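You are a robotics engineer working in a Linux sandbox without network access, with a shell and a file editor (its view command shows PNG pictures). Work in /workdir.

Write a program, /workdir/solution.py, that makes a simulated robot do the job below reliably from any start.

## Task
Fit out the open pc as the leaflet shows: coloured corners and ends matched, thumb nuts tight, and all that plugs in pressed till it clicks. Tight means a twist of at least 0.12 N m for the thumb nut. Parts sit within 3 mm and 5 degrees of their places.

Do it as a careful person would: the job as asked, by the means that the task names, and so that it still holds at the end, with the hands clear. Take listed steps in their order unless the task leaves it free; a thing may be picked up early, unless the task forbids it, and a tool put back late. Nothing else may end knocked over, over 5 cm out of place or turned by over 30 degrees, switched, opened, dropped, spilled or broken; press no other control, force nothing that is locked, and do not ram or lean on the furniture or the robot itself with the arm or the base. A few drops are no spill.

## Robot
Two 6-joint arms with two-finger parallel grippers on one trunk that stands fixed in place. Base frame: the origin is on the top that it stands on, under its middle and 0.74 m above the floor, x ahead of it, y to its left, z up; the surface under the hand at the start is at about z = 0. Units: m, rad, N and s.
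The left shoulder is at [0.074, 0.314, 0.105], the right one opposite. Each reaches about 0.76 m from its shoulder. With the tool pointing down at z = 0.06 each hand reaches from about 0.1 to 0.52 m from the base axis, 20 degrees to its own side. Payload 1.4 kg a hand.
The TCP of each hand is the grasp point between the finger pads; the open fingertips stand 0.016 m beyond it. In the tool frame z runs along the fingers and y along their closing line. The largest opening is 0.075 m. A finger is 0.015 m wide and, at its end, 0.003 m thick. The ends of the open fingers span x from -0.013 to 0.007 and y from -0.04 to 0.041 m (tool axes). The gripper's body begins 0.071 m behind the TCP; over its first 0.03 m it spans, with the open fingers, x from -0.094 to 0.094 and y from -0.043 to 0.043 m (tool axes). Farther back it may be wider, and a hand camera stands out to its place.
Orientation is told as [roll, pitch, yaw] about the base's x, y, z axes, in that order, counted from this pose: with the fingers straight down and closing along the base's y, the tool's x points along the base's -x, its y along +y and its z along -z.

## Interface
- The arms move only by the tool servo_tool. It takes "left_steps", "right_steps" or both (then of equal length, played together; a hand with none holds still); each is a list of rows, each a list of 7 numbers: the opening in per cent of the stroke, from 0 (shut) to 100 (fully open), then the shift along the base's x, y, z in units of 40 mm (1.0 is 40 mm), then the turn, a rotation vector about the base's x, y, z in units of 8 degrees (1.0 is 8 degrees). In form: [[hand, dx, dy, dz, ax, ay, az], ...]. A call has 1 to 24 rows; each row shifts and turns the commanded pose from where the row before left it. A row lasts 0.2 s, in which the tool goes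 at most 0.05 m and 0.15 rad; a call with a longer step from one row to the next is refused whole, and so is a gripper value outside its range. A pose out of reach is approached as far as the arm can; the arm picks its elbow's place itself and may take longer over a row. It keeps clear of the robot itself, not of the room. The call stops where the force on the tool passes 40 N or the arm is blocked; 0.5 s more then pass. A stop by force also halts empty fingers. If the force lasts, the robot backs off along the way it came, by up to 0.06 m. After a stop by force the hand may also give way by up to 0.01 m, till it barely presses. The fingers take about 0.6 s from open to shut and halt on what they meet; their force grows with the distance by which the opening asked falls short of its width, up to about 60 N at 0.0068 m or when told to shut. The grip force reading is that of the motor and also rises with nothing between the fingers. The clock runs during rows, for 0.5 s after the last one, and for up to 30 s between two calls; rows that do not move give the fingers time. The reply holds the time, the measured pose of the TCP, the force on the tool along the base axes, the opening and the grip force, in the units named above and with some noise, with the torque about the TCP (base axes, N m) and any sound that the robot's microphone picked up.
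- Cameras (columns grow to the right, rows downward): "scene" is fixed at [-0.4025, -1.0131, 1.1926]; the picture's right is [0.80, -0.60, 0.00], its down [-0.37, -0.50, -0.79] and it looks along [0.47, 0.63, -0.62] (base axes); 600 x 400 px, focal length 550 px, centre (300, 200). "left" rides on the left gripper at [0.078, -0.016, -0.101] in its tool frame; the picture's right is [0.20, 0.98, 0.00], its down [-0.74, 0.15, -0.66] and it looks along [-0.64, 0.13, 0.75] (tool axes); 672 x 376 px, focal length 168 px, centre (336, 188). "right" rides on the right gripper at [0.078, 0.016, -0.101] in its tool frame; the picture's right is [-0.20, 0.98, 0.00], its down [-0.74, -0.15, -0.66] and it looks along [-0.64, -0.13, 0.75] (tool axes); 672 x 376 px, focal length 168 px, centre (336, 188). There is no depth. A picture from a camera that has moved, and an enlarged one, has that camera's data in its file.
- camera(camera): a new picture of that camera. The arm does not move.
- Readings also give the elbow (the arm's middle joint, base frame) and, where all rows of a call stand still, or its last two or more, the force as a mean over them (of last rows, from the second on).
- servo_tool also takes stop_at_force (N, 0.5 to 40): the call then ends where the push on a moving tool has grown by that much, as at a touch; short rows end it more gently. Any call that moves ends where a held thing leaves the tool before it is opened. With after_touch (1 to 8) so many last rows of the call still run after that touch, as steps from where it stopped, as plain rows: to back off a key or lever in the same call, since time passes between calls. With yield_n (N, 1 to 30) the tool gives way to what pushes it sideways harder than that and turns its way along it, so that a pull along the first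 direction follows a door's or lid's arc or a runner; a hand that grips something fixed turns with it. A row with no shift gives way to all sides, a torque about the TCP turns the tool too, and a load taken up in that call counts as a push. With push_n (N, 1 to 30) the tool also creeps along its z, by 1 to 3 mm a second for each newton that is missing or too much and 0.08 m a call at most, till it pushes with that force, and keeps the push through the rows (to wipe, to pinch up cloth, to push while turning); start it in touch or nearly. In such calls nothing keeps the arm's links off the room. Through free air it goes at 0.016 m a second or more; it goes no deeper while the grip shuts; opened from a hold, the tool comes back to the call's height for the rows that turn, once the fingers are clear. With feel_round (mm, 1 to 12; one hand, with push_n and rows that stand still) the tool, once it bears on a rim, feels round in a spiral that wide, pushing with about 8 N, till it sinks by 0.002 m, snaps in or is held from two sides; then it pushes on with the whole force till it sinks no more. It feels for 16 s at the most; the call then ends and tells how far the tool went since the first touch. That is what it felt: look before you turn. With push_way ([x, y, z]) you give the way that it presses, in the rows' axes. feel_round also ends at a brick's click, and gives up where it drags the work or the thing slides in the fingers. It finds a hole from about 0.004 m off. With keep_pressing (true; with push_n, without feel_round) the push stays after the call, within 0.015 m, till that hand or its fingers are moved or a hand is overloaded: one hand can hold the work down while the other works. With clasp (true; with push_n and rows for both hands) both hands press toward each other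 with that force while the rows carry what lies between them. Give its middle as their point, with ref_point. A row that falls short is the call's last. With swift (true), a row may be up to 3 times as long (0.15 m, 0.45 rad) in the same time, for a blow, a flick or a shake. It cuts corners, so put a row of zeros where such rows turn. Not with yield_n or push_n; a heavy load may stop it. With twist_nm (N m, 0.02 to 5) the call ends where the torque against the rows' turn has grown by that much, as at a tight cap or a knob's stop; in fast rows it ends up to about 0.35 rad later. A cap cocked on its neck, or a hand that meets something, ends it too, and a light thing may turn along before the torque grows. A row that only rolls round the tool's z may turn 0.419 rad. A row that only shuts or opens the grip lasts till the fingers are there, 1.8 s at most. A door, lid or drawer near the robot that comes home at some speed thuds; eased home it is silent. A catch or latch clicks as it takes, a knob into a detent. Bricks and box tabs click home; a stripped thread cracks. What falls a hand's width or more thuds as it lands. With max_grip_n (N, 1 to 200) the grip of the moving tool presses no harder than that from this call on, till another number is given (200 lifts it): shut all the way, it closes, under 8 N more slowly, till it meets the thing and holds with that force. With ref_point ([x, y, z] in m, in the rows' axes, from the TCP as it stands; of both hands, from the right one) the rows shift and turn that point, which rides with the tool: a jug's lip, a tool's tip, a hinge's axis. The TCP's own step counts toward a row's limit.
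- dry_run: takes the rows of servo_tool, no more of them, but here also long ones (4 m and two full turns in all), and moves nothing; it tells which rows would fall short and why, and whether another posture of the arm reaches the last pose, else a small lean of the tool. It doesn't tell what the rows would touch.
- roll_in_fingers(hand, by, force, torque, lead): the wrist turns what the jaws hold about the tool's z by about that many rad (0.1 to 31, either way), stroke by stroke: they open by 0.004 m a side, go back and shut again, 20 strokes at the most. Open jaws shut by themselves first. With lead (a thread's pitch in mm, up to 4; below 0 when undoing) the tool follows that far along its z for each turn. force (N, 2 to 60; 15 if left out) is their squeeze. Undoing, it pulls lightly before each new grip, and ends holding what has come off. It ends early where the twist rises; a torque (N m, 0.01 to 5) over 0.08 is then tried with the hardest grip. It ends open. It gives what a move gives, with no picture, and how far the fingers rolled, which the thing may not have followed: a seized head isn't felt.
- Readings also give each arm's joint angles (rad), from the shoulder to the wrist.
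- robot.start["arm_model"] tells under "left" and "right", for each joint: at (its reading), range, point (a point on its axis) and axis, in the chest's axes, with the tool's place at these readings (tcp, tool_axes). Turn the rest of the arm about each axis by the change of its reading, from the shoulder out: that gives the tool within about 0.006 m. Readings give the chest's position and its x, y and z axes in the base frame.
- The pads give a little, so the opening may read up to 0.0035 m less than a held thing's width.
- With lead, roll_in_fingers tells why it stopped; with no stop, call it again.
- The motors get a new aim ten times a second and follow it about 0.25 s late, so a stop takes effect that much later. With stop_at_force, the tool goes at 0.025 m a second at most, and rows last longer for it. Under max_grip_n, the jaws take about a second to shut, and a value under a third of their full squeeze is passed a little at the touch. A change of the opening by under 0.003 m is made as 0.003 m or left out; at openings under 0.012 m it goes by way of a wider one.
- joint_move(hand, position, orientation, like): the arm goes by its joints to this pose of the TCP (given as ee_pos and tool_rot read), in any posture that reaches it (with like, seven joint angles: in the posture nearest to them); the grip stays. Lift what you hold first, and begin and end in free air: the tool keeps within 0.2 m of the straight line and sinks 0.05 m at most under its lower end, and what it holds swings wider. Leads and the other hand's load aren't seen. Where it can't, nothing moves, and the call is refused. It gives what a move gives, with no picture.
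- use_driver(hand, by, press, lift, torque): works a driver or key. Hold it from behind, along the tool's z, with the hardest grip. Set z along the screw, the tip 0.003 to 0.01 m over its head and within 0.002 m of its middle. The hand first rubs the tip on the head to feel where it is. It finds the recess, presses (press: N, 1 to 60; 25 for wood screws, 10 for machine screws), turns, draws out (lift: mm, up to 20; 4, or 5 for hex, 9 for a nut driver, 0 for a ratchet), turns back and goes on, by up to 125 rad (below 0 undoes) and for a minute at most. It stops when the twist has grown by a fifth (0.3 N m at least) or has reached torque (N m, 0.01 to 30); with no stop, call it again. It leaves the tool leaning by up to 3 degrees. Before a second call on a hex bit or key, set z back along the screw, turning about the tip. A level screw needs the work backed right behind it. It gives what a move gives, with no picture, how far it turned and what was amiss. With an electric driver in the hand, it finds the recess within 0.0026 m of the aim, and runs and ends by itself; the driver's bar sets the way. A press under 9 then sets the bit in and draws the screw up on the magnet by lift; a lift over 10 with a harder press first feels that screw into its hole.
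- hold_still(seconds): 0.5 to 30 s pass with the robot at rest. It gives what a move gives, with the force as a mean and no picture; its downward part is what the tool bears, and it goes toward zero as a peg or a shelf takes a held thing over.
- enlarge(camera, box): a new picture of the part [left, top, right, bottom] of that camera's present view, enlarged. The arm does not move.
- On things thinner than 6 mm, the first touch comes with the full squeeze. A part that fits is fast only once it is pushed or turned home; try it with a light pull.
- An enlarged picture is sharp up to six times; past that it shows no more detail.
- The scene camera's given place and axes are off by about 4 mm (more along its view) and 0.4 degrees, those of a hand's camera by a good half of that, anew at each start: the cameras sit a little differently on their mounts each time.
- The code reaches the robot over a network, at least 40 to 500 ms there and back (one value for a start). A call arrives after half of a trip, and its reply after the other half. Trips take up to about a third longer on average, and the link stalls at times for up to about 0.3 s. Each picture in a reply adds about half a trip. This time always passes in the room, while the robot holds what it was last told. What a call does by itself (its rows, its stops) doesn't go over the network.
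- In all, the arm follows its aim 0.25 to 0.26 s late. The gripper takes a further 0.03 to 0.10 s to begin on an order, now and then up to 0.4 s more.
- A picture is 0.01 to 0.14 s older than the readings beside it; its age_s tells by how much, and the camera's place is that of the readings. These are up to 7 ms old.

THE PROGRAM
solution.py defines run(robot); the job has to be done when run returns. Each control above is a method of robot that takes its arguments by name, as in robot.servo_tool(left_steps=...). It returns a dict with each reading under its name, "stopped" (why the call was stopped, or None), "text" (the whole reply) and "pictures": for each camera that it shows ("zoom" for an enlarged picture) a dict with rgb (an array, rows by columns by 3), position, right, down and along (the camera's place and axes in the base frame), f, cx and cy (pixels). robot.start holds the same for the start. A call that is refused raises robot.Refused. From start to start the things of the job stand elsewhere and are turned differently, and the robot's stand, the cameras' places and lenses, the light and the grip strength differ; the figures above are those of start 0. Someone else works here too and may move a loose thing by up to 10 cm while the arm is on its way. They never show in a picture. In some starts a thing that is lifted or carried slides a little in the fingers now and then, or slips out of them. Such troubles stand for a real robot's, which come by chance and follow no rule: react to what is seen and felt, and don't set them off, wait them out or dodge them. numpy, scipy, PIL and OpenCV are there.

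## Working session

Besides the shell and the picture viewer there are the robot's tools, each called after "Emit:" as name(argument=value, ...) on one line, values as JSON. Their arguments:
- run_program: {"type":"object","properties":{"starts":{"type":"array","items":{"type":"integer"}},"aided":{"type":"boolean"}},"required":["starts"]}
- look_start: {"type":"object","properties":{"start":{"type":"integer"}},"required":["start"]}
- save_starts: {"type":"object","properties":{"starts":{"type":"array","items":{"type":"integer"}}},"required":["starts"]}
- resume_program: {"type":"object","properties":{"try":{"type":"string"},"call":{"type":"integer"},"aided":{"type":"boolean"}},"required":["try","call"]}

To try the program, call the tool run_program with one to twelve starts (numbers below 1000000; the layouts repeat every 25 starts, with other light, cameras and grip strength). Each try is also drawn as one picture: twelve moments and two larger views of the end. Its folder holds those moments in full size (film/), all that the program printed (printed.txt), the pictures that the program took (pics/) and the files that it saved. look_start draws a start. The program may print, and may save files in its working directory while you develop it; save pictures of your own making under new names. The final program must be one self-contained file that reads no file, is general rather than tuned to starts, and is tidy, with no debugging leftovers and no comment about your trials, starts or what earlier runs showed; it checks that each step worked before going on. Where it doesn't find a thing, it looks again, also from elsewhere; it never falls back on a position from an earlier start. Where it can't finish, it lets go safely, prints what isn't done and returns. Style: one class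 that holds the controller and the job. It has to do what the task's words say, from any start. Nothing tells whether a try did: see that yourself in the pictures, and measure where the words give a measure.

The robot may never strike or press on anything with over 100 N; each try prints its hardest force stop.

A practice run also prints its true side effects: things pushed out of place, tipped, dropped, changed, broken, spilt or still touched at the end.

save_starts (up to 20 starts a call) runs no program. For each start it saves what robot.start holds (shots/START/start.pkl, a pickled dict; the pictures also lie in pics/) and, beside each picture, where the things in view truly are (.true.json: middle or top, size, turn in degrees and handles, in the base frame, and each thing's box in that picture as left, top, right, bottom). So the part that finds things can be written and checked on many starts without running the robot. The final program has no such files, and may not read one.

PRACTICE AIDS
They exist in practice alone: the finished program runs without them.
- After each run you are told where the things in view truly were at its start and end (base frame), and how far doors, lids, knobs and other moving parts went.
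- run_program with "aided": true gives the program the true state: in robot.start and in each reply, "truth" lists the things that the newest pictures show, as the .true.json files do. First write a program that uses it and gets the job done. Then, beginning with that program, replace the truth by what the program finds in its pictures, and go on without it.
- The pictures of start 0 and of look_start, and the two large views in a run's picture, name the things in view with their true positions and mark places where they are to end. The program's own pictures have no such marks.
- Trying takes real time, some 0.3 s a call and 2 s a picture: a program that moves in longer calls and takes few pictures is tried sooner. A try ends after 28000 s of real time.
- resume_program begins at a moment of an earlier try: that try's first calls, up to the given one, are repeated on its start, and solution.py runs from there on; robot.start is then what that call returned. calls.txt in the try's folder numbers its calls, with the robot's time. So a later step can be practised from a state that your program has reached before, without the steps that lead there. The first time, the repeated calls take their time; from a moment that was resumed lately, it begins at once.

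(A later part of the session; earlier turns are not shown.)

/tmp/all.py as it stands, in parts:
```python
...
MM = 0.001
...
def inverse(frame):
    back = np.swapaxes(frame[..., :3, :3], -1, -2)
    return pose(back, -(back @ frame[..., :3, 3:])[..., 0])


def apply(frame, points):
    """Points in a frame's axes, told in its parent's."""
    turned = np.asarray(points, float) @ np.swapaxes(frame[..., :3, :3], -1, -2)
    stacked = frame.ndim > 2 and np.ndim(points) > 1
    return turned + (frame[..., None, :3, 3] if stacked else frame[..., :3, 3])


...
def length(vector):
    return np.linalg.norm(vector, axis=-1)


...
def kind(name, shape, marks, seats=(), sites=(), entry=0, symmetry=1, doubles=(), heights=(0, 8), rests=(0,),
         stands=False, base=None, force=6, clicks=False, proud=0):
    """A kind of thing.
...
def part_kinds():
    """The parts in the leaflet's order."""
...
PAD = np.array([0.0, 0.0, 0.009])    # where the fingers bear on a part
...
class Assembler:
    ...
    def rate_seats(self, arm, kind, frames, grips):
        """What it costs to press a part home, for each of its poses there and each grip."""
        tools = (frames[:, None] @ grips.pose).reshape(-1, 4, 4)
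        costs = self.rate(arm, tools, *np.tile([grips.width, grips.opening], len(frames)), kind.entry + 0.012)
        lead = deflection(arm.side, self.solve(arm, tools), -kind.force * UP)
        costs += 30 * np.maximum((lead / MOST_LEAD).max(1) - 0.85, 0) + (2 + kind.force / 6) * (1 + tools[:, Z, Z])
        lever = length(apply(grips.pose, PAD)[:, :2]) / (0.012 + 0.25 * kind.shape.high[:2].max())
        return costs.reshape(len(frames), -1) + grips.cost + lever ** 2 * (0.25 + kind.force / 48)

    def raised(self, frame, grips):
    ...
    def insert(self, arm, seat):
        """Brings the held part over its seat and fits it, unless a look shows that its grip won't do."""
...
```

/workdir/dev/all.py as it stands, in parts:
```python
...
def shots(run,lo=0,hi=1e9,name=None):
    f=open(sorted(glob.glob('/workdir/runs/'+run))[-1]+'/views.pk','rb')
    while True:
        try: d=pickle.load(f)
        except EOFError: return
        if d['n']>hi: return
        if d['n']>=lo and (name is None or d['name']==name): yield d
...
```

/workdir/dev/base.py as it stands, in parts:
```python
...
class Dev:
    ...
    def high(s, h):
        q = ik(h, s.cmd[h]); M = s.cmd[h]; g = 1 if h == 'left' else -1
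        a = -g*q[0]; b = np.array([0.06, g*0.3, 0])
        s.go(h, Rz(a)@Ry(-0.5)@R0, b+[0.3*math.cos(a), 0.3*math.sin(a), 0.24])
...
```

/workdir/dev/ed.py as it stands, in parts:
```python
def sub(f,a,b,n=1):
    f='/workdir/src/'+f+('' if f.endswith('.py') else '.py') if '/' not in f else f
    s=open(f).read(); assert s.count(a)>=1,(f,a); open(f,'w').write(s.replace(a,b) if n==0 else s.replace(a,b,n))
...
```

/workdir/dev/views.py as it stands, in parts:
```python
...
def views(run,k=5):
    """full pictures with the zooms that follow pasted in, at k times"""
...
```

```bash
cd /workdir; cat exp/dev.py; cat dev/ed.py; sed -n 130,237p src/e_arm.py
```

```text
# ---- development harness
import pickle as _pk, time as _tm, os as _os, sys as _sys, resource as _rs, glob as _gl, zlib as _zl, traceback as _tb
np.set_printoptions(precision=1, suppress=True, linewidth=200)
class Counter:
    def __init__(s, robot, n=0): s.r=robot; s.n=n; s.start=robot.start; s.Refused=robot.Refused; s.t=0; s.truth={}
    def __getattr__(s, k):
        f=getattr(s.r,k)
        def call(**a):
            s.n+=1
            if s.n>min(CAP): raise Budget('calls')
            r=f(**a); s.t=r.get('time_s',s.t)
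            if r.get('heard') and r['heard']!='snap': print('[%d] HEARD'%s.n,r['heard'])
            if r.get('stopped'): print('[%d] STOPPED'%s.n,r['stopped'])
            if 'truth' in r: s.truth=r['truth']
            return r
        return call
def bare(shapes):
    keep=[(s,s.templates) for s in shapes]
    for s in shapes: s.templates={}
    return keep
def save(a, name):
    if not hasattr(a.robot,'n'): return
    d=dict(a.__dict__); d['robot']=d['levels']=None
    keep=bare(list({id(s):s for s in [a.pc.shape]+[k.shape for k in a.kinds]+[t.shape for t in a.things]}.values()))
    open(f'state_{a.robot.n:04d}_{name}.pkl','wb').write(_zl.compress(_pk.dumps((d, a.robot.n)),1))
    for s,t in keep: s.templates=t
def restore(robot, path):
    raw=open(sorted(_gl.glob(path if path[0]=='/' else '/workdir/runs/'+path))[-1],'rb').read()
    d,n=_pk.loads(raw if raw[0]==0x80 else _zl.decompress(raw)); a=Assembler.__new__(Assembler); a.__dict__=d; a.robot=Counter(robot,n); CUR[0]=a
    a.kinds=part_kinds(); new={k.name:k for k in a.kinds+holder_kinds()}; a.pc.shape=pc_shape(); a.pc.kind=None; a.pc.__dict__.setdefault('astray',False)
    for t in a.things:
        if t.kind: t.kind=tumbled(new[t.kind.name]) if t.kind.leans>1 else new[t.kind.name]; t.shape=t.kind.shape
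        t.__dict__.setdefault('last',None); t.__dict__.setdefault('doubted',[]); t.__dict__.setdefault('misses',0); t.__dict__.setdefault('merit',0.3); t.__dict__.setdefault('seat',None)
    for arm in a.arms: arm.__dict__.setdefault('trim',np.zeros(6)); arm.__dict__.setdefault('droop',np.zeros(6))
    for arm in a.arms:
        if arm.load: arm.load.__dict__.setdefault('refused',False); arm.load.__dict__.setdefault('found',0)
    d.setdefault('clicks',0); d['setbacks']=d.get('setbacks') or []; d.setdefault('attempt',None); d.setdefault('clutter',np.where(a.ground>a.fixtures,a.ground,0)[::2,::2])
    a.chart(); return a
def plot(a, name='map.png'):
    im=relief(a.scene(),a.ground)[...,0]/1e4; im=cv2.applyColorMap(np.uint8(np.clip(np.sqrt(im/.1),0,1)*255),cv2.COLORMAP_TURBO)
    y=int((a.pc.pose[1,3]-MAP_LOW[1])/CELL); cv2.imwrite(name,im[90:460,max(0,y-290):y+290][::-1,::-1])
FORCE_MODE=[None]; LEVEL=1.5; CUR=[None]; LOG=[None]; KEEP=True
def trace(*a,level=1):
    if level<=LEVEL: print('[%d]'%(CUR[0].robot.n if CUR[0] and hasattr(CUR[0].robot,'n') else 0),*a)
AUDIT=[]
def audit(arm,reply):
    if not reply['stopped'] and not any('out of reach' in k for k in reply):
        e=gap(arm.aim,chain(arm.side,arm.joints).tool); _pk.dump((CUR[0].robot.n,arm.side,unchain(arm.side,arm.aim),arm.joints,arm.force,arm.torque,arm.load and arm.load.part.kind.name),open('raw.pk','ab')); AUDIT.append((length(e[3:])/MM,length(e[:3])/DEG))
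        trace('audit',np.array(AUDIT[-1]),level=3)
class Budget(Exception): pass
CAP=[10**9,10**9]
def steps(a,b): return gap(a,b)*np.repeat([1/DEG,1/MM],3)
def name_of(shape):
    a=CUR[0]
    return 'pc' if shape is a.pc.shape else next((t.kind.name if t.kind else 'leaflet' for t in a.things if t.shape is shape),None)
def shot(views,shape,frame,others,name):
    n=CUR[0].robot.n
    for k,view in enumerate(views):
        im=(255*(view.rgb/255.)**0.7).astype(np.uint8)
        for p in outline(view,[(s,inverse(view.pose)@f) for s,f in [(shape,frame)]+view.own+others],1500,4).pixels: im[int(p[1]),int(p[0])]=(255,0,255)
        im=np.ascontiguousarray(im[::-1,::-1,::-1]); cv2.putText(im,'%d %s %s'%(n,name,view.arm.name),(4,16),0,0.6,(0,255,255),1); cv2.imwrite('v%04d_%s%d.jpg'%(n,name,k),im,[1,80])
    if KEEP:
        vs=[dict(rgb=cv2.imencode('.jpg',v.rgb,[1,95])[1],pose=v.pose,tool=v.tool,joints=v.joints,white=v.white,f=v.f,centre=v.centre,size=v.size,arm=v.arm.name) for v in views]
        arms=[dict(joints=x.joints,play=x.play,width=x.width) for x in CUR[0].arms]
        _pk.dump(dict(n=n,name=name,views=vs,arms=arms,shape=name_of(shape),frame=frame,others=[(name_of(s),f) for s,f in others]),open('views.pk','ab'))
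def keep_views(a,views,part):
    name='stockviews.pk' if part is None else 'lookviews_%04d_%d.pk'%(a.robot.n,[t is part for t in a.things].index(True))
    _pk.dump([dict(rgb=cv2.imencode('.jpg',v.rgb,[1,93])[1],pose=v.pose,tool=v.tool,joints=v.joints,white=v.white,f=v.f,centre=v.centre,size=v.size,arm=v.arm.name,own=[f for s,f in v.own]) for v in views],open(name,'wb'))
    if part is not None: save(a,'look')
def pick_test(a,name,xy,total):
    parts=[t for t in a.things if t.kind and t.kind.name==name and t.pose is not None]; part=min(parts,key=lambda t:length(t.pose[:2,3]*1e3-xy))
    for t in parts:
        if t is not part: t.kind=Record(**{**vars(t.kind),'name':'spare'})
    CAP[0]=a.robot.n+total; print('== pick',name); k=part.kind
    try: a.persist(lambda: a.advance(k,k.seats[0]) or any(x.load for x in a.arms)); r='held'
    except (Trouble,Budget) as e: r=repr(e)
    CAP[0]=10**9
    return '%s %s at %d/%d; '%(name,r,a.robot.n,len(a.setbacks))
def job(a, only=None, per=450, total=10**9):
    """All steps not yet done; goes on after a failed one."""
    out=[]; CAP[1]=a.robot.n+total
    for i,k in enumerate(a.kinds):
        for j,seat in enumerate(k.seats):
            there=[t for t in a.things if t.kind and t.kind.name==k.name and t.seat is not None and np.abs(t.seat-seat).max()<.005]
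            if (only and (i,j) not in only and i not in only) or (there and (not k.proud or getattr(there[0],'tight',0))): continue
            if a.robot.n>=CAP[1] or any(x.load for x in a.arms): continue
            n=a.robot.n; print('== %d.%d'%(i,j),k.name); CAP[0]=n+per
            try:
                a.persist(a.advance,k,seat); out.append('%d.%d:%d%s'%(i,j,a.robot.n-n,'/%d'%len(a.setbacks) if a.setbacks else ''))
                for t in a.things: t.tight=t.seat is not None
            except Exception as e:
                print('FAILED',k.name,repr(e)); out.append('%d.%d:%s'%(i,j,'CAP' if isinstance(e,Budget) else 'FAIL' if isinstance(e,Trouble) else 'CRASH'))
                if not isinstance(e,(Trouble,Budget)): print(_tb.format_exc()[-1100:])
                CAP[0]=a.robot.n+60; CAP[1]+=60*(a.robot.n>CAP[1]); stop=isinstance(e,Budget) and a.robot.n>CAP[1]-61
                try: a.let_go()
                except Exception: print(_tb.format_exc()[-600:])
                if stop: CAP[1]=0
            save(a,'after_%d_%d'%(i,j))
    CAP[:]=10**9,10**9
    a.recover()
    print('audit pct 50 90 99', np.percentile(AUDIT,[50,90,99],axis=0).T.ravel())
    return 'RESULT '+' '.join(out)+' calls %d time %.0f cpu %.0f'%(a.robot.n,a.robot.t,_tm.process_time())
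def quietly(f):
    old=_sys.stdout; _sys.stdout=open('log.txt','w',1)
    try: r=f()
    except Exception: r=_tb.format_exc()[-900:]; print(r)
    else: print(r)
    _sys.stdout=old; print(r)
def fresh(robot,only=None,**k):
    a=CUR[0]=Assembler(Counter(robot)); a.wake(); a.persist(a.get_ready); plot(a); save(a,'stock')
    print('pc',a.pc.pose[:2,3]*1e3,' '.join('%s %.2f'%(t.kind.name[:4],t.merit) for t in a.things if t.kind))
    return job(a,only,**k)
def which(robot):
    import json
    pos=np.array(robot.start['pictures']['scene']['position'])
    table=json.load(open('/workdir/dev/starts.json'))
    L=min(table,key=lambda k:length(np.array(table[k])-pos))
    return int(L) if length(np.array(table[L])-pos)<2e-4 else None
def known(robot):
    L=which(robot)
    f=sorted(_gl.glob('/workdir/runs/*_start%s/state_*stock.pkl'%L))[-1]
    a=restore(robot,f); a.robot.n=0; a.start_no=int(L)
    keep=[(arm.given_mount,arm.mount) for arm in a.arms]; a.note(robot.start)
    for arm in a.arms: arm.aim=read_pose(robot.start,arm.name); arm.opening=STROKE
    a.wake()
    for arm,(g,m) in zip(a.arms,keep): arm.given_mount,arm.mount=g,m
    return a
def sub(f,a,b,n=1):
    f='/workdir/src/'+f+('' if f.endswith('.py') else '.py') if '/' not in f else f
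    s=open(f).read(); assert s.count(a)>=1,(f,a); open(f,'w').write(s.replace(a,b) if n==0 else s.replace(a,b,n))
def between(f,a,b,new):
    f='/workdir/src/'+f+('' if f.endswith('.py') else '.py') if '/' not in f else f
    s=open(f).read(); i=s.index(a); j=s.index(b,i+1) if b else len(s); open(f,'w').write(s[:i]+new+s[j:])
@functools.lru_cache(2)
def hand_skin(side):
    """Points on the shut hand, how they move as it opens, and how much room each needs around it."""
    groups = [(skin(finger_solids(way, 0)[part], spacing), way, room) for way in (1, -1)
              for part, spacing, room in ((slice(0, 1), 4 * MM, 0), (slice(1, 2), 9 * MM, 2 * MM),
                                          (slice(2, 4), 16 * MM, 5 * MM))]
    groups.append((skin(palm_solids(side), 20 * MM), 0, 8 * MM))
    return Record(points=np.concatenate([g[0] for g in groups]),
                  opens=np.concatenate([np.tile([0, g[1] / 2, 0], (len(g[0]), 1)) for g in groups]),
                  room=np.concatenate([np.full(len(g[0]), g[2]) for g in groups]))


@functools.lru_cache(1)
def fixtures_shape():
    """What belongs to the robot and stands on the table: the arms' feet and the camera mast."""
    solids = rod("any", 0, 0, [(0, 50), (75, 50)]) + box("any", (-200, 15), (-25, 25), (0, 600))
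    for y in (-300, 300):
        solids += rod("any", 60, y, [(0, 45), (145, 45)]) + box("any", (22, 98), span(y, 102), (0, 6))
    return body(solids)


@functools.lru_cache(4)
def bone_shape(extent):
    return body(rod("any", 0, 0, [(-20, 38), (extent / MM + 20, 38)], 6))


def arm_scene(links):
    """The arm's links as shapes with poses."""
    return [(bone_shape(round(length(end - start), 3)), pose(axes_from(end - start, [1, 2, 3]), start))
            for start, end in zip(links.points[1:4], links.points[2:5])]


@functools.lru_cache(1)
def hand_grids():
    """Tables of the distance from a finger and from the palm: their first points, their steps and their values."""
    grids = []
    for solids, low, high, step in ((finger_solids(1, 0), (-110, -15, -86), (22, 42, 31), (1, 0.5, 1)),
                                    (palm_solids(1) + palm_solids(-1), (-120, 0, -225), (136, 70, -45), (2, 2, 2))):
        points = np.stack(np.meshgrid(*map(np.arange, low, high, step), indexing="ij"), -1) * MM
        grids.append((np.float32(low) * MM, np.float32(step) * MM, np.array([room_beside(solids, row) for row in points])))
    return grids


def room_to_hand(points, opening):
    """How far points in the tool's axes are from a hand with this opening; true up to 15 mm."""
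    x, y, z = np.moveaxis(points, -1, 0)
    rooms = []
    for (low, step, values), across in zip(hand_grids(), (np.abs(y) - opening / 2, np.abs(y))):
        i, j, k = (np.clip((own - low[n]) / step[n] + 0.5, 0, values.shape[n] - 1).astype(np.int32)
                   for n, own in enumerate((x, across, z)))
        rooms.append(values[i, j, k])
    return np.minimum(*rooms)


def grips_of(shape, sites, turns):
    """The ways to hold a part: the tool's pose in the part's axes and the width between the fingers."""
    points = skin(shape.solids, 3 * MM)
    grips = []
    for place in sites:
        along = spin(place.axis, np.arange(0, 360, 7.5) * DEG)[..., (place.axis + 1) % 3]
        for across in np.outer([1, -1], np.eye(3)[place.axis]):
            tools = pose(axes_from(along, across), place.point + along * (place.depth - TIP))
            room = np.minimum(*[room_to_hand(apply(inverse(tools), points), place.width + spare) for spare in (2 * MM, 2 * SLACK)])
            grips += [(tool, place.width, place.cost) for tool in tools[room.min(-1) > 0]]
    return as_grips([(turn @ tool, *rest) for turn in turns for tool, *rest in grips])


def as_grips(rows):
    """Grips from rows of pose, width and cost; each also gets the pose and the opening in which the fingers close."""
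    fields = [("pose", float, (4, 4)), ("width", float), ("cost", float), ("approach", float, (4, 4)), ("opening", float)]
    return np.array([(*row, row[0], min(row[1] + 2 * SLACK, STROKE)) for row in rows], fields).view(np.recarray)


def fingertips(openings):
    """The corners of the fingertips in the tool's axes."""
    return np.array(SIGNS) @ np.eye(3)[:2] * np.stack(np.broadcast_arrays(0.006, np.divide(openings, 2), 0), -1)[..., None, :] + TIP * UP


def hand_points(side, tools, openings):
    hand = hand_skin(side)
    return apply(tools, hand.points + hand.opens * np.asarray(openings)[..., None, None])


def room_to_trunk(side, joints, opening):
    """How far an arm is from where the robot halts it, lest it meet its own upper arm, an arm's foot or the mast."""
    links, hand = chain(side, joints), hand_skin(side)
    chosen = np.nonzero(hand.points[:, Z] < MM)[0][::3]
    points = apply(links.tool, hand.points[chosen] + hand.opens[chosen] * np.max(opening))
    room = room_along(links.points[..., 1:2, :], links.points[..., 2:3, :], points) - 0.049
    room = np.minimum(room, room_along(np.array([0.034, 0, 0]), np.array([-0.26, 0, 0.6]), points) - 0.041)
    points = np.abs(np.abs(points) * [0, 1, 0] + points * [1, 0, 1] - shoulder(1) * [1, 1, 0])
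    room = np.minimum(room, room_along(0 * UP, 0.11 * UP, points) - 0.062)
    room = np.minimum(room, length(np.maximum(points - [0.007, 0.076, 0.044], 0)) - 0.039)
    room += 0.013 * (hand.points[chosen, X] > 0.02)
    return np.minimum(room.min(-1), length(links.points[..., 2, :2]) - 0.085) - 0.009


def room_between(first, second):
    """The room between two hands on a part, for each of the first grips and each of the second."""
    hand = hand_skin(1)
    room = np.full((len(first), len(second)), np.inf)
    for stride, slack in ((9, 0), (1, 0), (1, 2 * SLACK)):
        pairs = np.argwhere(room > 0)
        for i, j in (batch.T for batch in np.array_split(pairs, len(pairs) // (100 * stride) + 1)):
            points = hand.points[::stride] + hand.opens[::stride] * (second.width[j, None, None] + slack)
            apart = room_to_hand(apply(inverse(first.pose[i]) @ second.pose[j], points), first.width[i, None] + slack)
            room[i, j] = np.minimum(room[i, j], (apart - hand.room[::stride]).min(-1))
    return room
```

```bash
cd /workdir; cat > /tmp/e1.py <<'EOF'
import sys; sys.path.insert(0,'/workdir/dev')
from ed import *
sub('j_plan','''        lever = length(apply(grips.pose, PAD)[:, :2]) / (0.012 + 0.25 * kind.shape.high[:2].max())
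        return costs.reshape(len(frames), -1) + grips.cost + lever ** 2 * (0.25 + kind.force / 48)''','''        lever = length(apply(grips.pose, PAD)[:, :2])
        askew = (lever / (0.012 + 0.25 * kind.shape.high[:2].max())) ** 2 * (0.25 + kind.force / 48)
        return costs.reshape(len(frames), -1) + grips.cost + askew + 20 * (kind.clicks & (lever > 0.026))''')
EOF
python3 /tmp/e1.py; cat dev/all.py; cat > /tmp/q1.py <<'EOF'
exec(open('/workdir/dev/all.py').read())
for k in part_kinds():
    lv=length(apply(k.grips.pose,PAD)[:,:2])/MM
    u,c=np.unique(np.round(lv/3)*3,return_counts=True)
    print(k.name,k.clicks,k.force,k.entry,dict(zip(u,c)))
EOF
python3 /tmp/q1.py | sed 's/np.float64//g; s/np.int64//g' | cut -c1-260; sed -n 150,233p src/c_models.py
```

```text
import glob,sys,pickle,json,os,time
exec(compile(''.join(open(f).read() for f in sorted(glob.glob(os.environ.get('SRC','/workdir/src')+'/*.py')))+open('/workdir/exp/dev.py').read(),'/tmp/all.py','exec'))
open('/tmp/all.py','w').write(''.join(open(f).read() for f in sorted(glob.glob(os.environ.get('SRC','/workdir/src')+'/*.py')))+open('/workdir/exp/dev.py').read())
class Dummy: start=None; Refused=Exception
def load(pattern): return restore(Dummy(),sorted(glob.glob('/workdir/runs/'+pattern))[-1])
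def draw(view,scene,most=3000,im=None,gamma=0.7,spacing=3,col=(255,0,255)):
    im=(255*(view.rgb/255.)**gamma).astype(np.uint8) if im is None else im
    for p in outline(view,[(s,inverse(view.pose)@f) for s,f in scene],most,spacing).pixels: im[int(p[1]),int(p[0])]=col
    return im
def grid(ims,cols=3,name='/tmp/b.png',sc=1):
    ims=list(ims)
    while len(ims)%cols: ims.append(0*ims[0])
    im=np.vstack([np.hstack(ims[i:i+cols]) for i in range(0,len(ims),cols)])
    cv2.imwrite(name,(im if sc==1 else cv2.resize(im,None,fx=sc,fy=sc,interpolation=cv2.INTER_AREA))[...,::-1])
def truth(start):
    T=[]
    for f in glob.glob(f'/workdir/shots/{start%25}/pics/*.true.json'):
        T+=[t for t in json.load(open(f))['things'] if not any(u['name']==t['name'] and u['centre']==t['centre'] for u in T)]
    return T
def check(a,start):
    T=truth(start); out=[]; P=[t for t in a.things if t.kind and t.pose is not None]
    A=[];B=[]
    for t in P:
        c=[u['centre'] for u in T if u['name'].endswith(t.kind.name)]; m=apply(t.pose,t.shape.middle)
        if c and length(np.array(c)-m).min()<.05: A.append(m); B.append(c[length(np.array(c)-m).argmin()])
    A=np.array(A);B=np.array(B); s=least_squares(lambda x:(apply(pose(spin(Z,x[0]),[x[1],x[2],0]),A)-B).ravel(),[0,0,0],loss='soft_l1',f_scale=.003).x; W=pose(spin(Z,s[0]),[s[1],s[2],0])
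    for t in a.things:
        if not t.kind: out.append('leaf%s'%np.round((inverse(a.pc.pose)@t.pose)[:2,3]*1e3)); continue
        if t.pose is None: out.append(t.kind.name[:4]+' NONE'); continue
        c=[u['centre'] for u in T if u['name'].endswith(t.kind.name)]; m=apply(W@t.pose,t.shape.middle); e=length(np.array(c)-m).min()*1e3 if c else 999
        if 'holder' in t.kind.name: out.append('%s %d'%(t.kind.name[:4],math.atan2(t.pose[1,0],t.pose[0,0])/DEG)); continue
        if e>7 or t.seen.merit<.15: out.append('%s %.2f %s'%(t.kind.name[:4],t.seen.merit,'%.0f'%e if e<30 else np.round(m*1e3)))
    print(start,' | '.join(out))
def shots(run,lo=0,hi=1e9,name=None):
    f=open(sorted(glob.glob('/workdir/runs/'+run))[-1]+'/views.pk','rb')
    while True:
        try: d=pickle.load(f)
        except EOFError: return
        if d['n']>hi: return
        if d['n']>=lo and (name is None or d['name']==name): yield d
_ST={}
def unshot(run,d):
    """views, shape name, frame and others of a kept shot"""
    if run not in _ST: _ST[run]=load(run+'/state_*stock.pkl')
    a=CUR[0]=_ST[run]
    for arm,s in zip(a.arms,d['arms']): arm.__dict__.update(s)
    S={'pc':a.pc.shape,'leaflet':leaflet_shape(),**{k.name:k.shape for k in a.kinds+_HK}}
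    V=[]
    for v in d['views']:
        v=Record(**v); v.arm=a.arms[v.arm=='right']; v.rgb=cv2.imdecode(v.rgb,1); v.own=a.robot_scene(v.arm,v.tool); V.append(v)
    if len(V)>1: V[1].own[1]=(V[1].own[1][0],V[0].tool)
    return V,[(S[n],f) for n,f in d['others'] if n in S]
_HK=holder_kinds()
processor False 6 0.003 {(0.0): (112), (3.0): (264), (6.0): (8), (9.0): (152), (12.0): (144), (15.0): (88)}
large heat sink False 6 0.014 {(0.0): (172), (15.0): (164), (39.0): (168)}
thumb nut False 2 0.0105 {(0.0): (512), (3.0): (1328)}
red cooler fan True 35.5 0.007 {(0.0): (112), (3.0): (272), (15.0): (144), (18.0): (288), (21.0): (336), (30.0): (384)}
small heat sink True 35.5 0.005200000000000001 {(0.0): (208), (3.0): (368), (6.0): (268), (9.0): (228), (12.0): (272)}
case fan False 12 0.016 {(0.0): (476), (3.0): (676), (15.0): (60), (18.0): (216), (21.0): (300)}
memory module True 35.5 0.006500000000000001 {(0.0): (96), (3.0): (96), (18.0): (64), (21.0): (96), (27.0): (48), (30.0): (48), (33.0): (76), (48.0): (152), (51.0): (24), (54.0): (48), (57.0): (64), (60.0): (28)}
network card True 35.5 0.006500000000000001 {(0.0): (21), (3.0): (108), (12.0): (46), (15.0): (64), (18.0): (18), (21.0): (8), (24.0): (65), (27.0): (14), (42.0): (32)}
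graphics card True 35.5 0.006500000000000001 {(3.0): (88), (6.0): (92), (21.0): (72), (24.0): (64), (30.0): (82), (33.0): (116), (39.0): (73), (45.0): (10), (48.0): (54), (51.0): (9), (54.0): (58), (57.0): (24), (69.0): (112)}
disk drive True 35.5 0.022 {(0.0): (68), (3.0): (124), (9.0): (6), (12.0): (58), (15.0): (110), (18.0): (62), (27.0): (62), (30.0): (150), (33.0): (90), (36.0): (32), (39.0): (34), (42.0): (144)}
power supply False 12 0.014 {(0.0): (296), (3.0): (88), (12.0): (192), (15.0): (216), (18.0): (168), (24.0): (264), (27.0): (400), (30.0): (216), (33.0): (204)}
    marks are the paints by which it is spotted, doubles the quarter turns after which it looks much
    the same, heights those of what it may rest on and rests its leans about y there. It enters its
    seats in the PC, or on another part as its base, over entry mm, in any of symmetry turns, and is
    pressed with up to force N; a nut then stands proud mm over its seat. One that stands can be set down."""
    turns = pose(spin(Z, np.arange(symmetry) * 2 * math.pi / symmetry))
    usual = spin(Y, np.array(rests) * DEG)
    return Record(name=name, shape=shape, marks=marks, seats=np.array(seats) * MM, entry=entry * MM, turns=turns,
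                  skin=skin(shape.solids, 5 * MM), grips=grips_of(shape, sites, turns), doubles=doubles, heights=heights,
                  rests=usual, usual=usual, leans=int(any(rests)), stands=stands, base=base,
                  force=force, clicks=clicks, proud=proud * MM, slant=(12 if proud else 4) * DEG, round=symmetry > 4)


def tumbled(kind):
    """The same kind of thing after a fall: it may lie on any side, and in the PC as well."""
    sides = np.r_[kind.rests, spin(Y, np.array([0, 90, -90, 180]) * DEG), spin(X, np.array([90, -90]) * DEG)]
    return kind if kind.leans > 1 else Record(**{**vars(kind), "rests": sides, "leans": 2, "heights": (0, 0, 8, 12, 20, 30)})


@functools.lru_cache(1)
def part_kinds():
    """The parts in the leaflet's order."""
    return [
        kind("processor", processor_shape(), ["yellow"], [(*SOCKET, 19)],
             [site(0, 0, 0.8, axis, 37.6, depth) for axis in (X, Y) for depth in (2.5, 4.5)]
             + [site(x, y, 2.4, Z, 4.7, 4, 2) for x, y in ((11, 0), (-11, 0), (0, 11), (0, -11))],
             entry=3, doubles=(1, 2, 3), heights=(20,), stands=True),
        kind("large heat sink", large_sink_shape(), ["metal"], [(*SOCKET, 24)],
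             [site(0, 0, 18, axis, 56, 7) for axis in (X, Y)] + [site(0, 0, 1.3, axis, 34, 0.5, 6) for axis in (X, Y)]
             + [site(x, y, 4.2, Z, 3, 5, 4) for x, y in ((38, 0), (0, 38))]
             + [site(0, 16, 20, X, 56, 7, 1), site(16, 0, 20, Y, 56, 7, 1)],
             entry=14, symmetry=2, doubles=(1,), heights=(0,), stands=True),
        kind("thumb nut", nut_shape(), ["yellow"], [(*stud, 29.8) for stud in STUDS],
             [site(0, 0, 32, Y, 16.6, 4.5), site(0, 0, 8, Y, 10.8, 3.5), site(0, 0, 14, Y, 10.8, 3.5)],
             entry=10.5, symmetry=8, doubles=(2,), heights=(0, 0, 8), rests=(83.6,), force=2, proud=4.2),
        kind("red cooler fan", cooler_fan_shape(), ["red"], [(*SOCKET, 51.6)],
             [site(0, 0, 8, Y, 56, 4), site(-19, 0, 8, Y, 56, 4, 1), site(19, 0, 8, Y, 56, 4, 1), site(21, 21, 7.5, Z, 15, 6, 2)],
             entry=7, symmetry=4, stands=True, base="large heat sink", force=FIRM, clicks=True),
        kind("small heat sink", small_sink_shape(), ["blue"], [(-78.2, -33.9, 13)],
             [site(0, 0, 13, axis, 30, 5) for axis in (X, Y)] + [site(x, 0, 15, Y, 30, 4, 1) for x in (-9, 9)]
             + [site(0, y, 15, X, 30, 4, 1) for y in (-9, 9)] + [site(0, 0, 10, Z, 20, 4, 2)],
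             entry=5.2, symmetry=2, doubles=(1,), stands=True, force=FIRM, clicks=True),
        kind("case fan", case_fan_shape(), ["black"], [(50.1, 122.8, 12)],
             [site(0, 0, 44, X, 56, 8)] + [site(x, 0, 47, Y, 15, 9) for x in (0, 20)] + [site(20, 0, 14, Y, 15, 6)]
             + [site(0, 0, z, X, 56, 4, 0.5) for z in (10, 28, 46)] + [site(x, 0, 28, Z, 56, 4, 0.5) for x in (0, 18)],
             entry=16, symmetry=2, heights=(8,), force=12),
        kind("memory module", memory_shape(), ["red"], [(22.05, y, 13.5) for y in (-20.5, -46.4)],
             [site(x, 0, 26, Y, 6.6, 8) for x in (0, -20, 20, -48, 48)]
             + [site(x, 0, 17.75, Z, 35.5, 3, 1) for x in (0, -30, 30, -55, 55)],
             entry=6.5, doubles=(2,), heights=(11,), force=FIRM, clicks=True),
        kind("network card", network_shape(), ["green"], [(-75.35, 94.8, 13.5)],
             [site(-4.15, y, 39, X, 9.9, 8) for y in (0, -16)] + [site(-4.15, -12, 20, X, 9.9, 6, 1)]
             + [site(-2, 0, 26.25, Z, 52.5, 5), site(-2, 26, 29.55, Z, 45.9, 5), site(-2, -23, 29.55, Z, 45.9, 5)]
             + [site(-9, 40.9, 42, Y, 1.2, 4, 6)],
             entry=6.5, doubles=(1, 2, 3), heights=(0, 10), rests=(0, -90, -90), force=FIRM, clicks=True),
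        kind("graphics card", graphics_shape(), ["black", "purple", "yellow"], [(-23.2, 68.7, 13.5)],
             [site(-6.25, y, 46, X, 14.1, 9) for y in (0, -22, 22, -48)] + [site(-6.25, y, 20, X, 14.1, 7, 1) for y in (-40, 30)]
             + [site(-3, y, 30.25, Z, 60.5, 6) for y in (0, -32, 32)]
             + [site(-3, y, 33.55, Z, 53.9, 5) for y in (-54, 54)] + [site(-8, 67.1, z, Y, 1.2, 4, 6) for z in (20, 36, 52)],
             entry=6.5, doubles=(2,), heights=(0, 10), rests=(0, -90, -90), force=FIRM, clicks=True),
        kind("disk drive", drive_shape(), ["yellow"], [(-51.35, y, 6.2) for y in (-82.7, -118.7)],
             [site(x, 0, 58, Y, 9.4, 10) for x in (0, -16, 16, -32, 32)] + [site(x, 0, 24, Y, 9.4, 10) for x in (-30, 0, 30)]
             + [site(x, 0, 66, Y, 9.4, 6, 1) for x in (-42, 42)] + [site(x, 0, 39.45, Z, 69.3, 3.5, 3) for x in (-12, -36)],
             entry=22, doubles=(2,), heights=(8,), force=FIRM, clicks=True),
        kind("power supply", supply_shape(), ["slate", "black"], [(57.3, -100.65, 6)],
             [site(x, 0, 42, Y, 50, 9) for x in (0, -16, 16)] + [site(x, 0, 46, Y, 50, 8, 1) for x in (-32, 32)]
             + [site(x, 0, 12, Y, 50, 8, 1) for x in (0, -25, 25)] + [site(x, 12, 27.5, Z, 55, 8, 1) for x in (0, -25, 25)],
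             entry=14, symmetry=2, heights=(0,), stands=True, force=12),
    ]


def holder_kinds():
    return [kind(name, shape, ["pink"], doubles=(2,), heights=(0,))
            for name, shape in (("slotted holder", rack_shape()), ("pegged holder", mat_shape()))]


def homes_of(holder, part):
    """The poses, in a holder's axes, of the places that it has for such a part."""
    places = {("slotted holder", "memory module"): [(-117.5, 0, 11, -90), (-73.5, 0, 11, -90)],
              ("slotted holder", "disk drive"): [(117, 0, 8, -90), (70.5, 0, 8, -90)],
              ("slotted holder", "network card"): [(-28, 0, 10, 0)],
              ("slotted holder", "graphics card"): [(28, 0, 10, 0)],
              ("pegged holder", "processor"): [(-55.5, -22, 20, 90)],
              ("pegged holder", "case fan"): [(49.5, -26, 8, 0)]}.get((holder.kind.name, part.kind.name), [])
    return [pose(spin(Z, place[3] * DEG), np.array(place[:3]) * MM) for place in places]
```

```bash
cd /workdir; cat src/l_look.py
```

```text
    # ------------------------------------------------------------ looking closely

    def look_over(self, arm, shape, frame, spare):
        return self.look_at(arm, apply(frame, shape.bulk[0].points), spare)

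    def post_witness(self, arm, shape, frame):
        """Brings the other hand to where its camera sees a shape from the side; gives a list of the hands that see it."""
        other, links = self.other(arm), self.links(arm, arm.joints)
        points = apply(frame, shape.skin[::len(shape.skin) // 20 + 1])
        middle = points.mean(0)
        joints = self.viewpoints(other, np.tile(middle, (6000, 1)), (0.18, 0.55), 0.35 if middle[Z] < 0.1 else -0.2)[:400]
        sights = (self.links(other, joints).tool @ other.mount)[:, :3, 3] - middle
        lines = points + np.geomspace(0.008, 0.16, 8)[:, None, None, None] * unit(sights)[:, None]
        free = (room_over(self.levels, lines) >= 0) & (room_along(*links.points[2:4], lines) > 0.04)
        tool = frame @ inverse(arm.load.pose) if arm.load else links.tool
        free &= room_beside(hand_solids(arm.side, round(arm.width, 3)), apply(inverse(tool), lines)) > 0
        parallax = length(np.cross(unit(sights), unit((links.tool @ arm.mount)[:3, 3] - middle)))
        worth = free.all(0).mean(1) * parallax * (0.7 + np.abs(unit(sights) @ links.tool[:3, Y]))
        worth /= np.maximum(length(sights), 0.28)
        best = np.argsort(-worth)[:200]
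        room = self.room_for(other, joints[best]) if len(best) else worth
        costs = np.where(room > 0.04, -worth[best] * np.minimum(room + 0.05, 0.12), np.inf)
        if any(self.visit(other, goal, 3) for goal in joints[best[cheapest(costs)[:4]]]):
            return [arm, other]
        trace('NO WITNESS', len(joints))  #dbg
        return [arm]

    def inspect(self, arm, part):
        """Tells from close by where a resting part is; gives its pose as this hand sees it, or None where it lies far off."""
        kind, before = part.kind, part.pose
        look = lambda hands: self.prepare([self.look_over(hand, part.shape, before, 0.02) for hand in hands], [part])
        views, others = look([arm]), self.scene([part])
        if unhidden(views[0], apply(before, part.shape.skin)) < 0.6:
            views += look(self.post_witness(arm, part.shape, before)[1:])
            self.park(self.other(arm))
        best = weigh(views, kind, before, others)
        rivals = [weigh(views, kind, bedded(kind, frame), others) for frame in mistakable(kind, before)]
        if best.merit < 0.3:
            near = lambda points: length(points - apply(before, part.shape.middle)) < 0.04
            rivals.append(detect(views, kind, near, self.present([part]), self.random) or best)
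        best = max([best] + rivals, key=lambda seen: credit(kind, seen) * (1.07 if seen is best else 1))
        trace('inspect', kind.name, 'found %.2f merit %.2f' % (best.found, best.merit), steps(before, best.pose), 'at', best.pose[:3, 3] / MM, 'rivals', ' '.join('%.2f' % (credit(kind, r) / (credit(kind, best) + 1e-6)) for r in rivals))  #dbg
        shot(views, part.shape, best.pose, others, 'inspect')  #dbg
        frame = aligned(kind, bedded(kind, best.pose), before)
        moved = length(apply(frame, part.shape.skin) - apply(before, part.shape.skin)).max()
        if best.merit < (0.13 if moved < 0.02 else 0.2):
            self.lose(part, "is not where it was", doubted=True)
        part.pose, part.merit = frame, best.merit
        if moved < 5 * MM:
            return shifted(part.pose, (apply(best.pose, part.shape.middle) - apply(part.pose, part.shape.middle)))
        return None

    def lose(self, part, why, doubted=False):
        """Strikes off a part's pose, so that it will be looked for, lying any way up."""
        part.last, part.pose, part.seat = apply(part.pose, part.shape.middle), None, None
        part.kind, part.misses = tumbled(part.kind), 0
        part.doubted += [part.last] * doubted
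        raise Trouble(f"the {part.kind.name} {why}")

    def miss_load(self, arm):
        load, arm.load = arm.load, None
        load.part.pose = self.tool(arm) @ load.pose
        self.lose(load.part, "slipped out of the fingers")

    def feel_load(self, arm):
        """Checks that the part is still between the fingers; gives its pose."""
        if arm.load.width > THIN and arm.width < 0.6 * MM:
            self.miss_load(arm)
        arm.load.part.pose = self.tool(arm) @ arm.load.pose
        return arm.load.part.pose

    def fit_load(self, arm, views, others):
        """Tells from these views, its own hand's first, how a part sits in the fingers; only two views show a great change."""
        load, tool = arm.load, views[0].tool
        shape, guess, spread = load.part.shape, tool @ load.pose, slack_of(load.pose)
        seen = fit(views, shape, guess, spread / 6, others, 5)
        if any(unhidden(view, apply(guess, shape.skin)) > 0.4 for view in self.prepare(views[1:])):
            wide = home_in(views, shape, guess, spread, others, self.random, 0.9, slack_of(load.pose, 4), 1.25 if load.sure else 1.1)
            great = length(apply(wide.pose, shape.skin) - apply(guess, shape.skin)).max() > 4 * MM
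            if wide.found > (0.4 if great else CLEAR):
                seen, load.sure = wide, True
        trace('load', load.part.kind.name, 'views %d found %.2f width %.1f' % (len(views), seen.found, arm.width / MM), steps(pose(position=PAD), aligned(load.part.kind, inverse(tool) @ seen.pose, load.pose) @ inverse(load.pose) @ pose(position=PAD)))  #dbg
        shot(views, shape, seen.pose, others, 'load')  #dbg
        load.found = seen.found
        if seen.found > 0.2:
            load.pose = aligned(load.part.kind, inverse(tool) @ seen.pose, load.pose)

    def load_views(self, arm):
        """Pictures of the held part in free air from its own hand and, if there is a place for that, the other."""
        shape, frame = arm.load.part.shape, self.feel_load(arm)
        hands = self.post_witness(arm, shape, frame)
        views = [self.look_over(arm, shape, self.feel_load(arm), 0.015)]
        for other in hands[1:]:
            fingers, tool = fingers_shape(round(arm.width, 4)), views[0].tool
            side = self.look_at(other, np.r_[apply(frame, shape.skin), apply(tool, fingers.skin)], 0.01)
            holder = side.own.pop(1)
            if register(side, fingers, tool, apply(tool, PAD), [(shape, frame)], self.random):
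                side.own.append(holder)
                views.append(side)
        return views

    def check_load(self, arm):
        """Looks how the part sits in the fingers, in free air, and from the side too if it shows badly."""
        self.fit_load(arm, [self.look_over(arm, arm.load.part.shape, self.feel_load(arm), 0.015)], self.scene())
        if arm.load.found < 0.25 and arm.load.width > THIN:
            arm.load.sure = False
            self.fit_load(arm, self.load_views(arm), self.scene())

    def show_load(self, arm):
        """Holds the part up between the arms and weighs the ways in which it may sit; puts it down if none fits."""
        load, kind = arm.load, arm.load.part.kind
        options = self.solve(arm, meeting_poses(arm.side)[:600])
        options = options[np.argsort(length(options - arm.joints))[:100]]
        self.park(self.other(arm))
        self.travel(arm, options[np.minimum(self.room_for(arm, options), 0.06).argmax()])
        views = self.load_views(arm)
        self.fit_load(arm, views, [])
        swings = pose(position=PAD) @ pose(spin(Y, np.array([25, -25, 50, -50, 75, -75]) * DEG)) @ pose(position=-PAD)
        flips = [frame for frame in mistakable(kind, load.pose) if length(gap(load.pose, aligned(kind, frame, load.pose))[:3]) > 1]
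        starts, tool = [load.pose, *(swings @ load.pose), *flips], views[0].tool
        fits = [fit(views, kind.shape, tool @ start, slack_of(start) * 2, [], 5) for start in starts]
        credits = np.array([seen.found * seen.count ** 0.35 for seen in fits])
        credits[:1 + len(swings)] *= 0.93 if load.refused and kind.leans > 1 else 1.1
        credits[0] *= 1.05
        best = fits[credits.argmax()]
        trace('shown', kind.name, 'refused' * load.refused, 'found %.2f' % best.found, 'choice', credits.argmax(), ' '.join('%.2f' % c for c in credits / (credits.max() + 1e-9)))  #dbg
        shot(views, kind.shape, best.pose, [], 'shown')  #dbg
        if best.found > 0.2:
            load.pose = aligned(kind, inverse(tool) @ best.pose, load.pose)
        load.sure, load.refused = True, False
        if best.found < 0.2:
            self.put_down(arm)
            self.lose(load.part, "could not be made out in the fingers")

    def move_pc(self, frame):
        """Enters that the PC now stands at this pose, with all that is fitted in it."""
        trace('PC MOVED', steps(self.pc.pose, level(frame)))  #dbg
        shift = level(frame) @ inverse(self.pc.pose)
        for thing in [self.pc] + [thing for thing in self.things if thing.seat is not None]:
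            thing.pose = shift @ thing.pose
        self.chart()

    def seat_views(self, hands, part, place):
        """Pictures of a part and its place in the PC from these hands, each laid onto what the part is fitted to."""
        base = next((t for t in self.things if t.kind and t.kind.name == part.kind.base), self.pc)
        points = np.r_[apply(part.pose, part.shape.skin), apply(self.pc.pose @ place, np.c_[0.05 * np.array(SIGNS), np.zeros(4)])]
        views = []
        for hand in hands:
            view, middle = self.look_at(hand, points, 0.008), apply(self.pc.pose, place[:3, 3])
            eye = view.pose
            if not self.lay_onto(view, base, part, middle):
                if views:
                    break
                self.pc.astray = True
                raise Trouble(f"the seat of the {part.kind.name} could not be made out")
            drift, before = eye @ inverse(view.pose), self.pc.pose
            if not views and length((apply(drift, middle) - middle)[:2]) > 4 * MM:
                self.move_pc(drift @ before)
                move_view(view, self.pc.pose @ inverse(before))
            views.append(view)
        return views

    def lay_onto(self, view, base, part, point):
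        """Lays a view onto a base, or where too little of that shows onto the PC with all in it; tells whether it could."""
        others = self.scene([base, part]) + [(part.shape, part.pose)]
        laid = register(view, base.shape, base.pose, point, others, self.random, 0.27)
        shot([view], base.shape, base.pose, others, 'base')  #dbg
        if laid:
            return True
        fitted = [thing for thing in self.things if thing.seat is not None and thing is not part]
        whole = joined(self.pc.shape, [(thing.shape, inverse(self.pc.pose) @ thing.pose) for thing in fitted])
        others = self.scene([self.pc, part, *fitted]) + [(part.shape, part.pose)]
        return register(view, whole, self.pc.pose, point, others, self.random)

    def as_read(self, view, place):
        """A place in the PC as the readings of the arm that took this view have it."""
        return self.links(view.arm, view.joints).tool @ inverse(view.tool) @ self.pc.pose @ place

    def sight_seat(self, hands, place):
        """Looks at the held part over its place; gives that as the first hand's readings have it."""
        arm = hands[0]
        self.feel_load(arm)
        views = self.seat_views(hands, arm.load.part, place)
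        self.fit_load(arm, views, self.scene())
        return self.as_read(views[0], place)

    def check_seated(self, hands, part, place):
        """Looks at a part that was let go in its place; tells by how much it stands too high."""
        views = self.seat_views(hands, part, place)
        others, shape, frame = self.scene([part]), part.shape, self.pc.pose @ place
        spread = about(pose(position=-shape.middle), doubt(1.5, 1.5))
        seen = home_in(views, shape, part.pose, spread, others, self.random, 0.4, 16 * spread, 1.2)
        part.pose = aligned(part.kind, seen.pose, frame)
        off = gap(frame, part.pose)
        trace('seated', part.kind.name, 'views %d found %.2f' % (len(views), seen.found), steps(frame, part.pose))  #dbg
        shot(views, shape, part.pose, others, 'seated')  #dbg
        if seen.found < 0.15:
            self.lose(part, "is not to be seen in its seat")
        if length(off[3:5]) > 3.5 * MM or length(off[:2]) > part.kind.slant or off[5] > part.kind.proud + 2.2 * MM:
            part.kind, part.seat = tumbled(part.kind), None
            raise Trouble(f"the {part.kind.name} does not sit well")
        return off[5]
```

```bash
cd /workdir; cat > /tmp/q2.py <<'EOF'
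exec(open('/workdir/dev/all.py').read())
import re,collections
R=collections.defaultdict(list)
for run in sorted(glob.glob('/workdir/runs/04[2-5]_*')):
    if not os.path.exists(run+'/views.pk') or not os.path.exists(run+'/log.txt'): continue
    L=[(d['n'],d['shape'],length(apply(inverse(d['frame'])@d['views'][0]['tool'],PAD)[:2])/MM) for d in shots(os.path.basename(run),name='load')]
    for line in open(run+'/log.txt'):
        m=re.match(r'\[(\d+)\] (pressed|touch).* (click|silent)$',line.strip())
        if m:
            n=int(m[1]); c=[l for l in L if l[0]<=n]
            if c: R[c[-1][1]].append((round(c[-1][2]),m[3][0]))
for k,v in R.items():
    if k in('processor','large heat sink','thumb nut','case fan','power supply'): continue
    print(k,' '.join('%d%s'%x for x in sorted(v)))
EOF
python3 /tmp/q2.py
```

```text
red cooler fan 0c 0c 0c 0c 0c 0c 1c 1c 1c 1c 1c 1c 1c 1c 1c 1c 1c 1s 1s 1s 1s 1s 1s 1s 1s 1s 2c 2c 2c 2c 2c 2c
small heat sink 0c 0c 0c 0c 0c 0c 0c 0c 0s 1c 1c 1c 1c 1c 1c 1c 1c 1c 1c 1c 1c 1c 1c 1s 1s 1s 1s 1s 1s 1s 1s 1s 1s 2c
memory module 0c 0c 0c 0c 0c 0c 0c 0c 0c 0c 0c 1c 1c 1c 1c 1c 1c 1c 1c 1c 1c 1c 1c 1c 1c 1c 1c 1c 1c 1s 1s 1s 2c 3c 3c 4c 4c 5c 7c 17c 18c 19c 19c 19c 19c 19c 20c 20c 20c 20c 20c 20c 20c 20s 21c 21c 21c 21s 21s 21s 21s 21s 22c 22c 22s 48s 48s 48s 48s 48s 48s 49s 49s 49s 49s 49s 49s 49s
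network card 1s 1s 2s 3s 4c 4c 4c 4c 4c 4c 4c 4c 4c 4c 4c 4c 4c 4c 5c 5c 5c 5c 5c 5c 5c 5c 6c 6c 6s 6s 6s 6s 6s 7c 7s 15c 16c 17c 19c 19c 19c
graphics card 5c 6c 6c 6c 6c 6c 6c 6c 6s 7c 7c 7c 7c 7c 7c 7c 7c 7c 7c 7c 7c 7c
disk drive 0c 0c 0c 0c 0c 1c 1c 1c 1c 1c 1c 1c 1c 1c 1c 1c 1c 1c 1c 1c 1c 1c 1c 1c 1c 1s 2c 2c 2c 2c 2c 2c 2c 2c 3c 3c 3c 3c 14c 15c 18c 32c 32s 33s 34c
```

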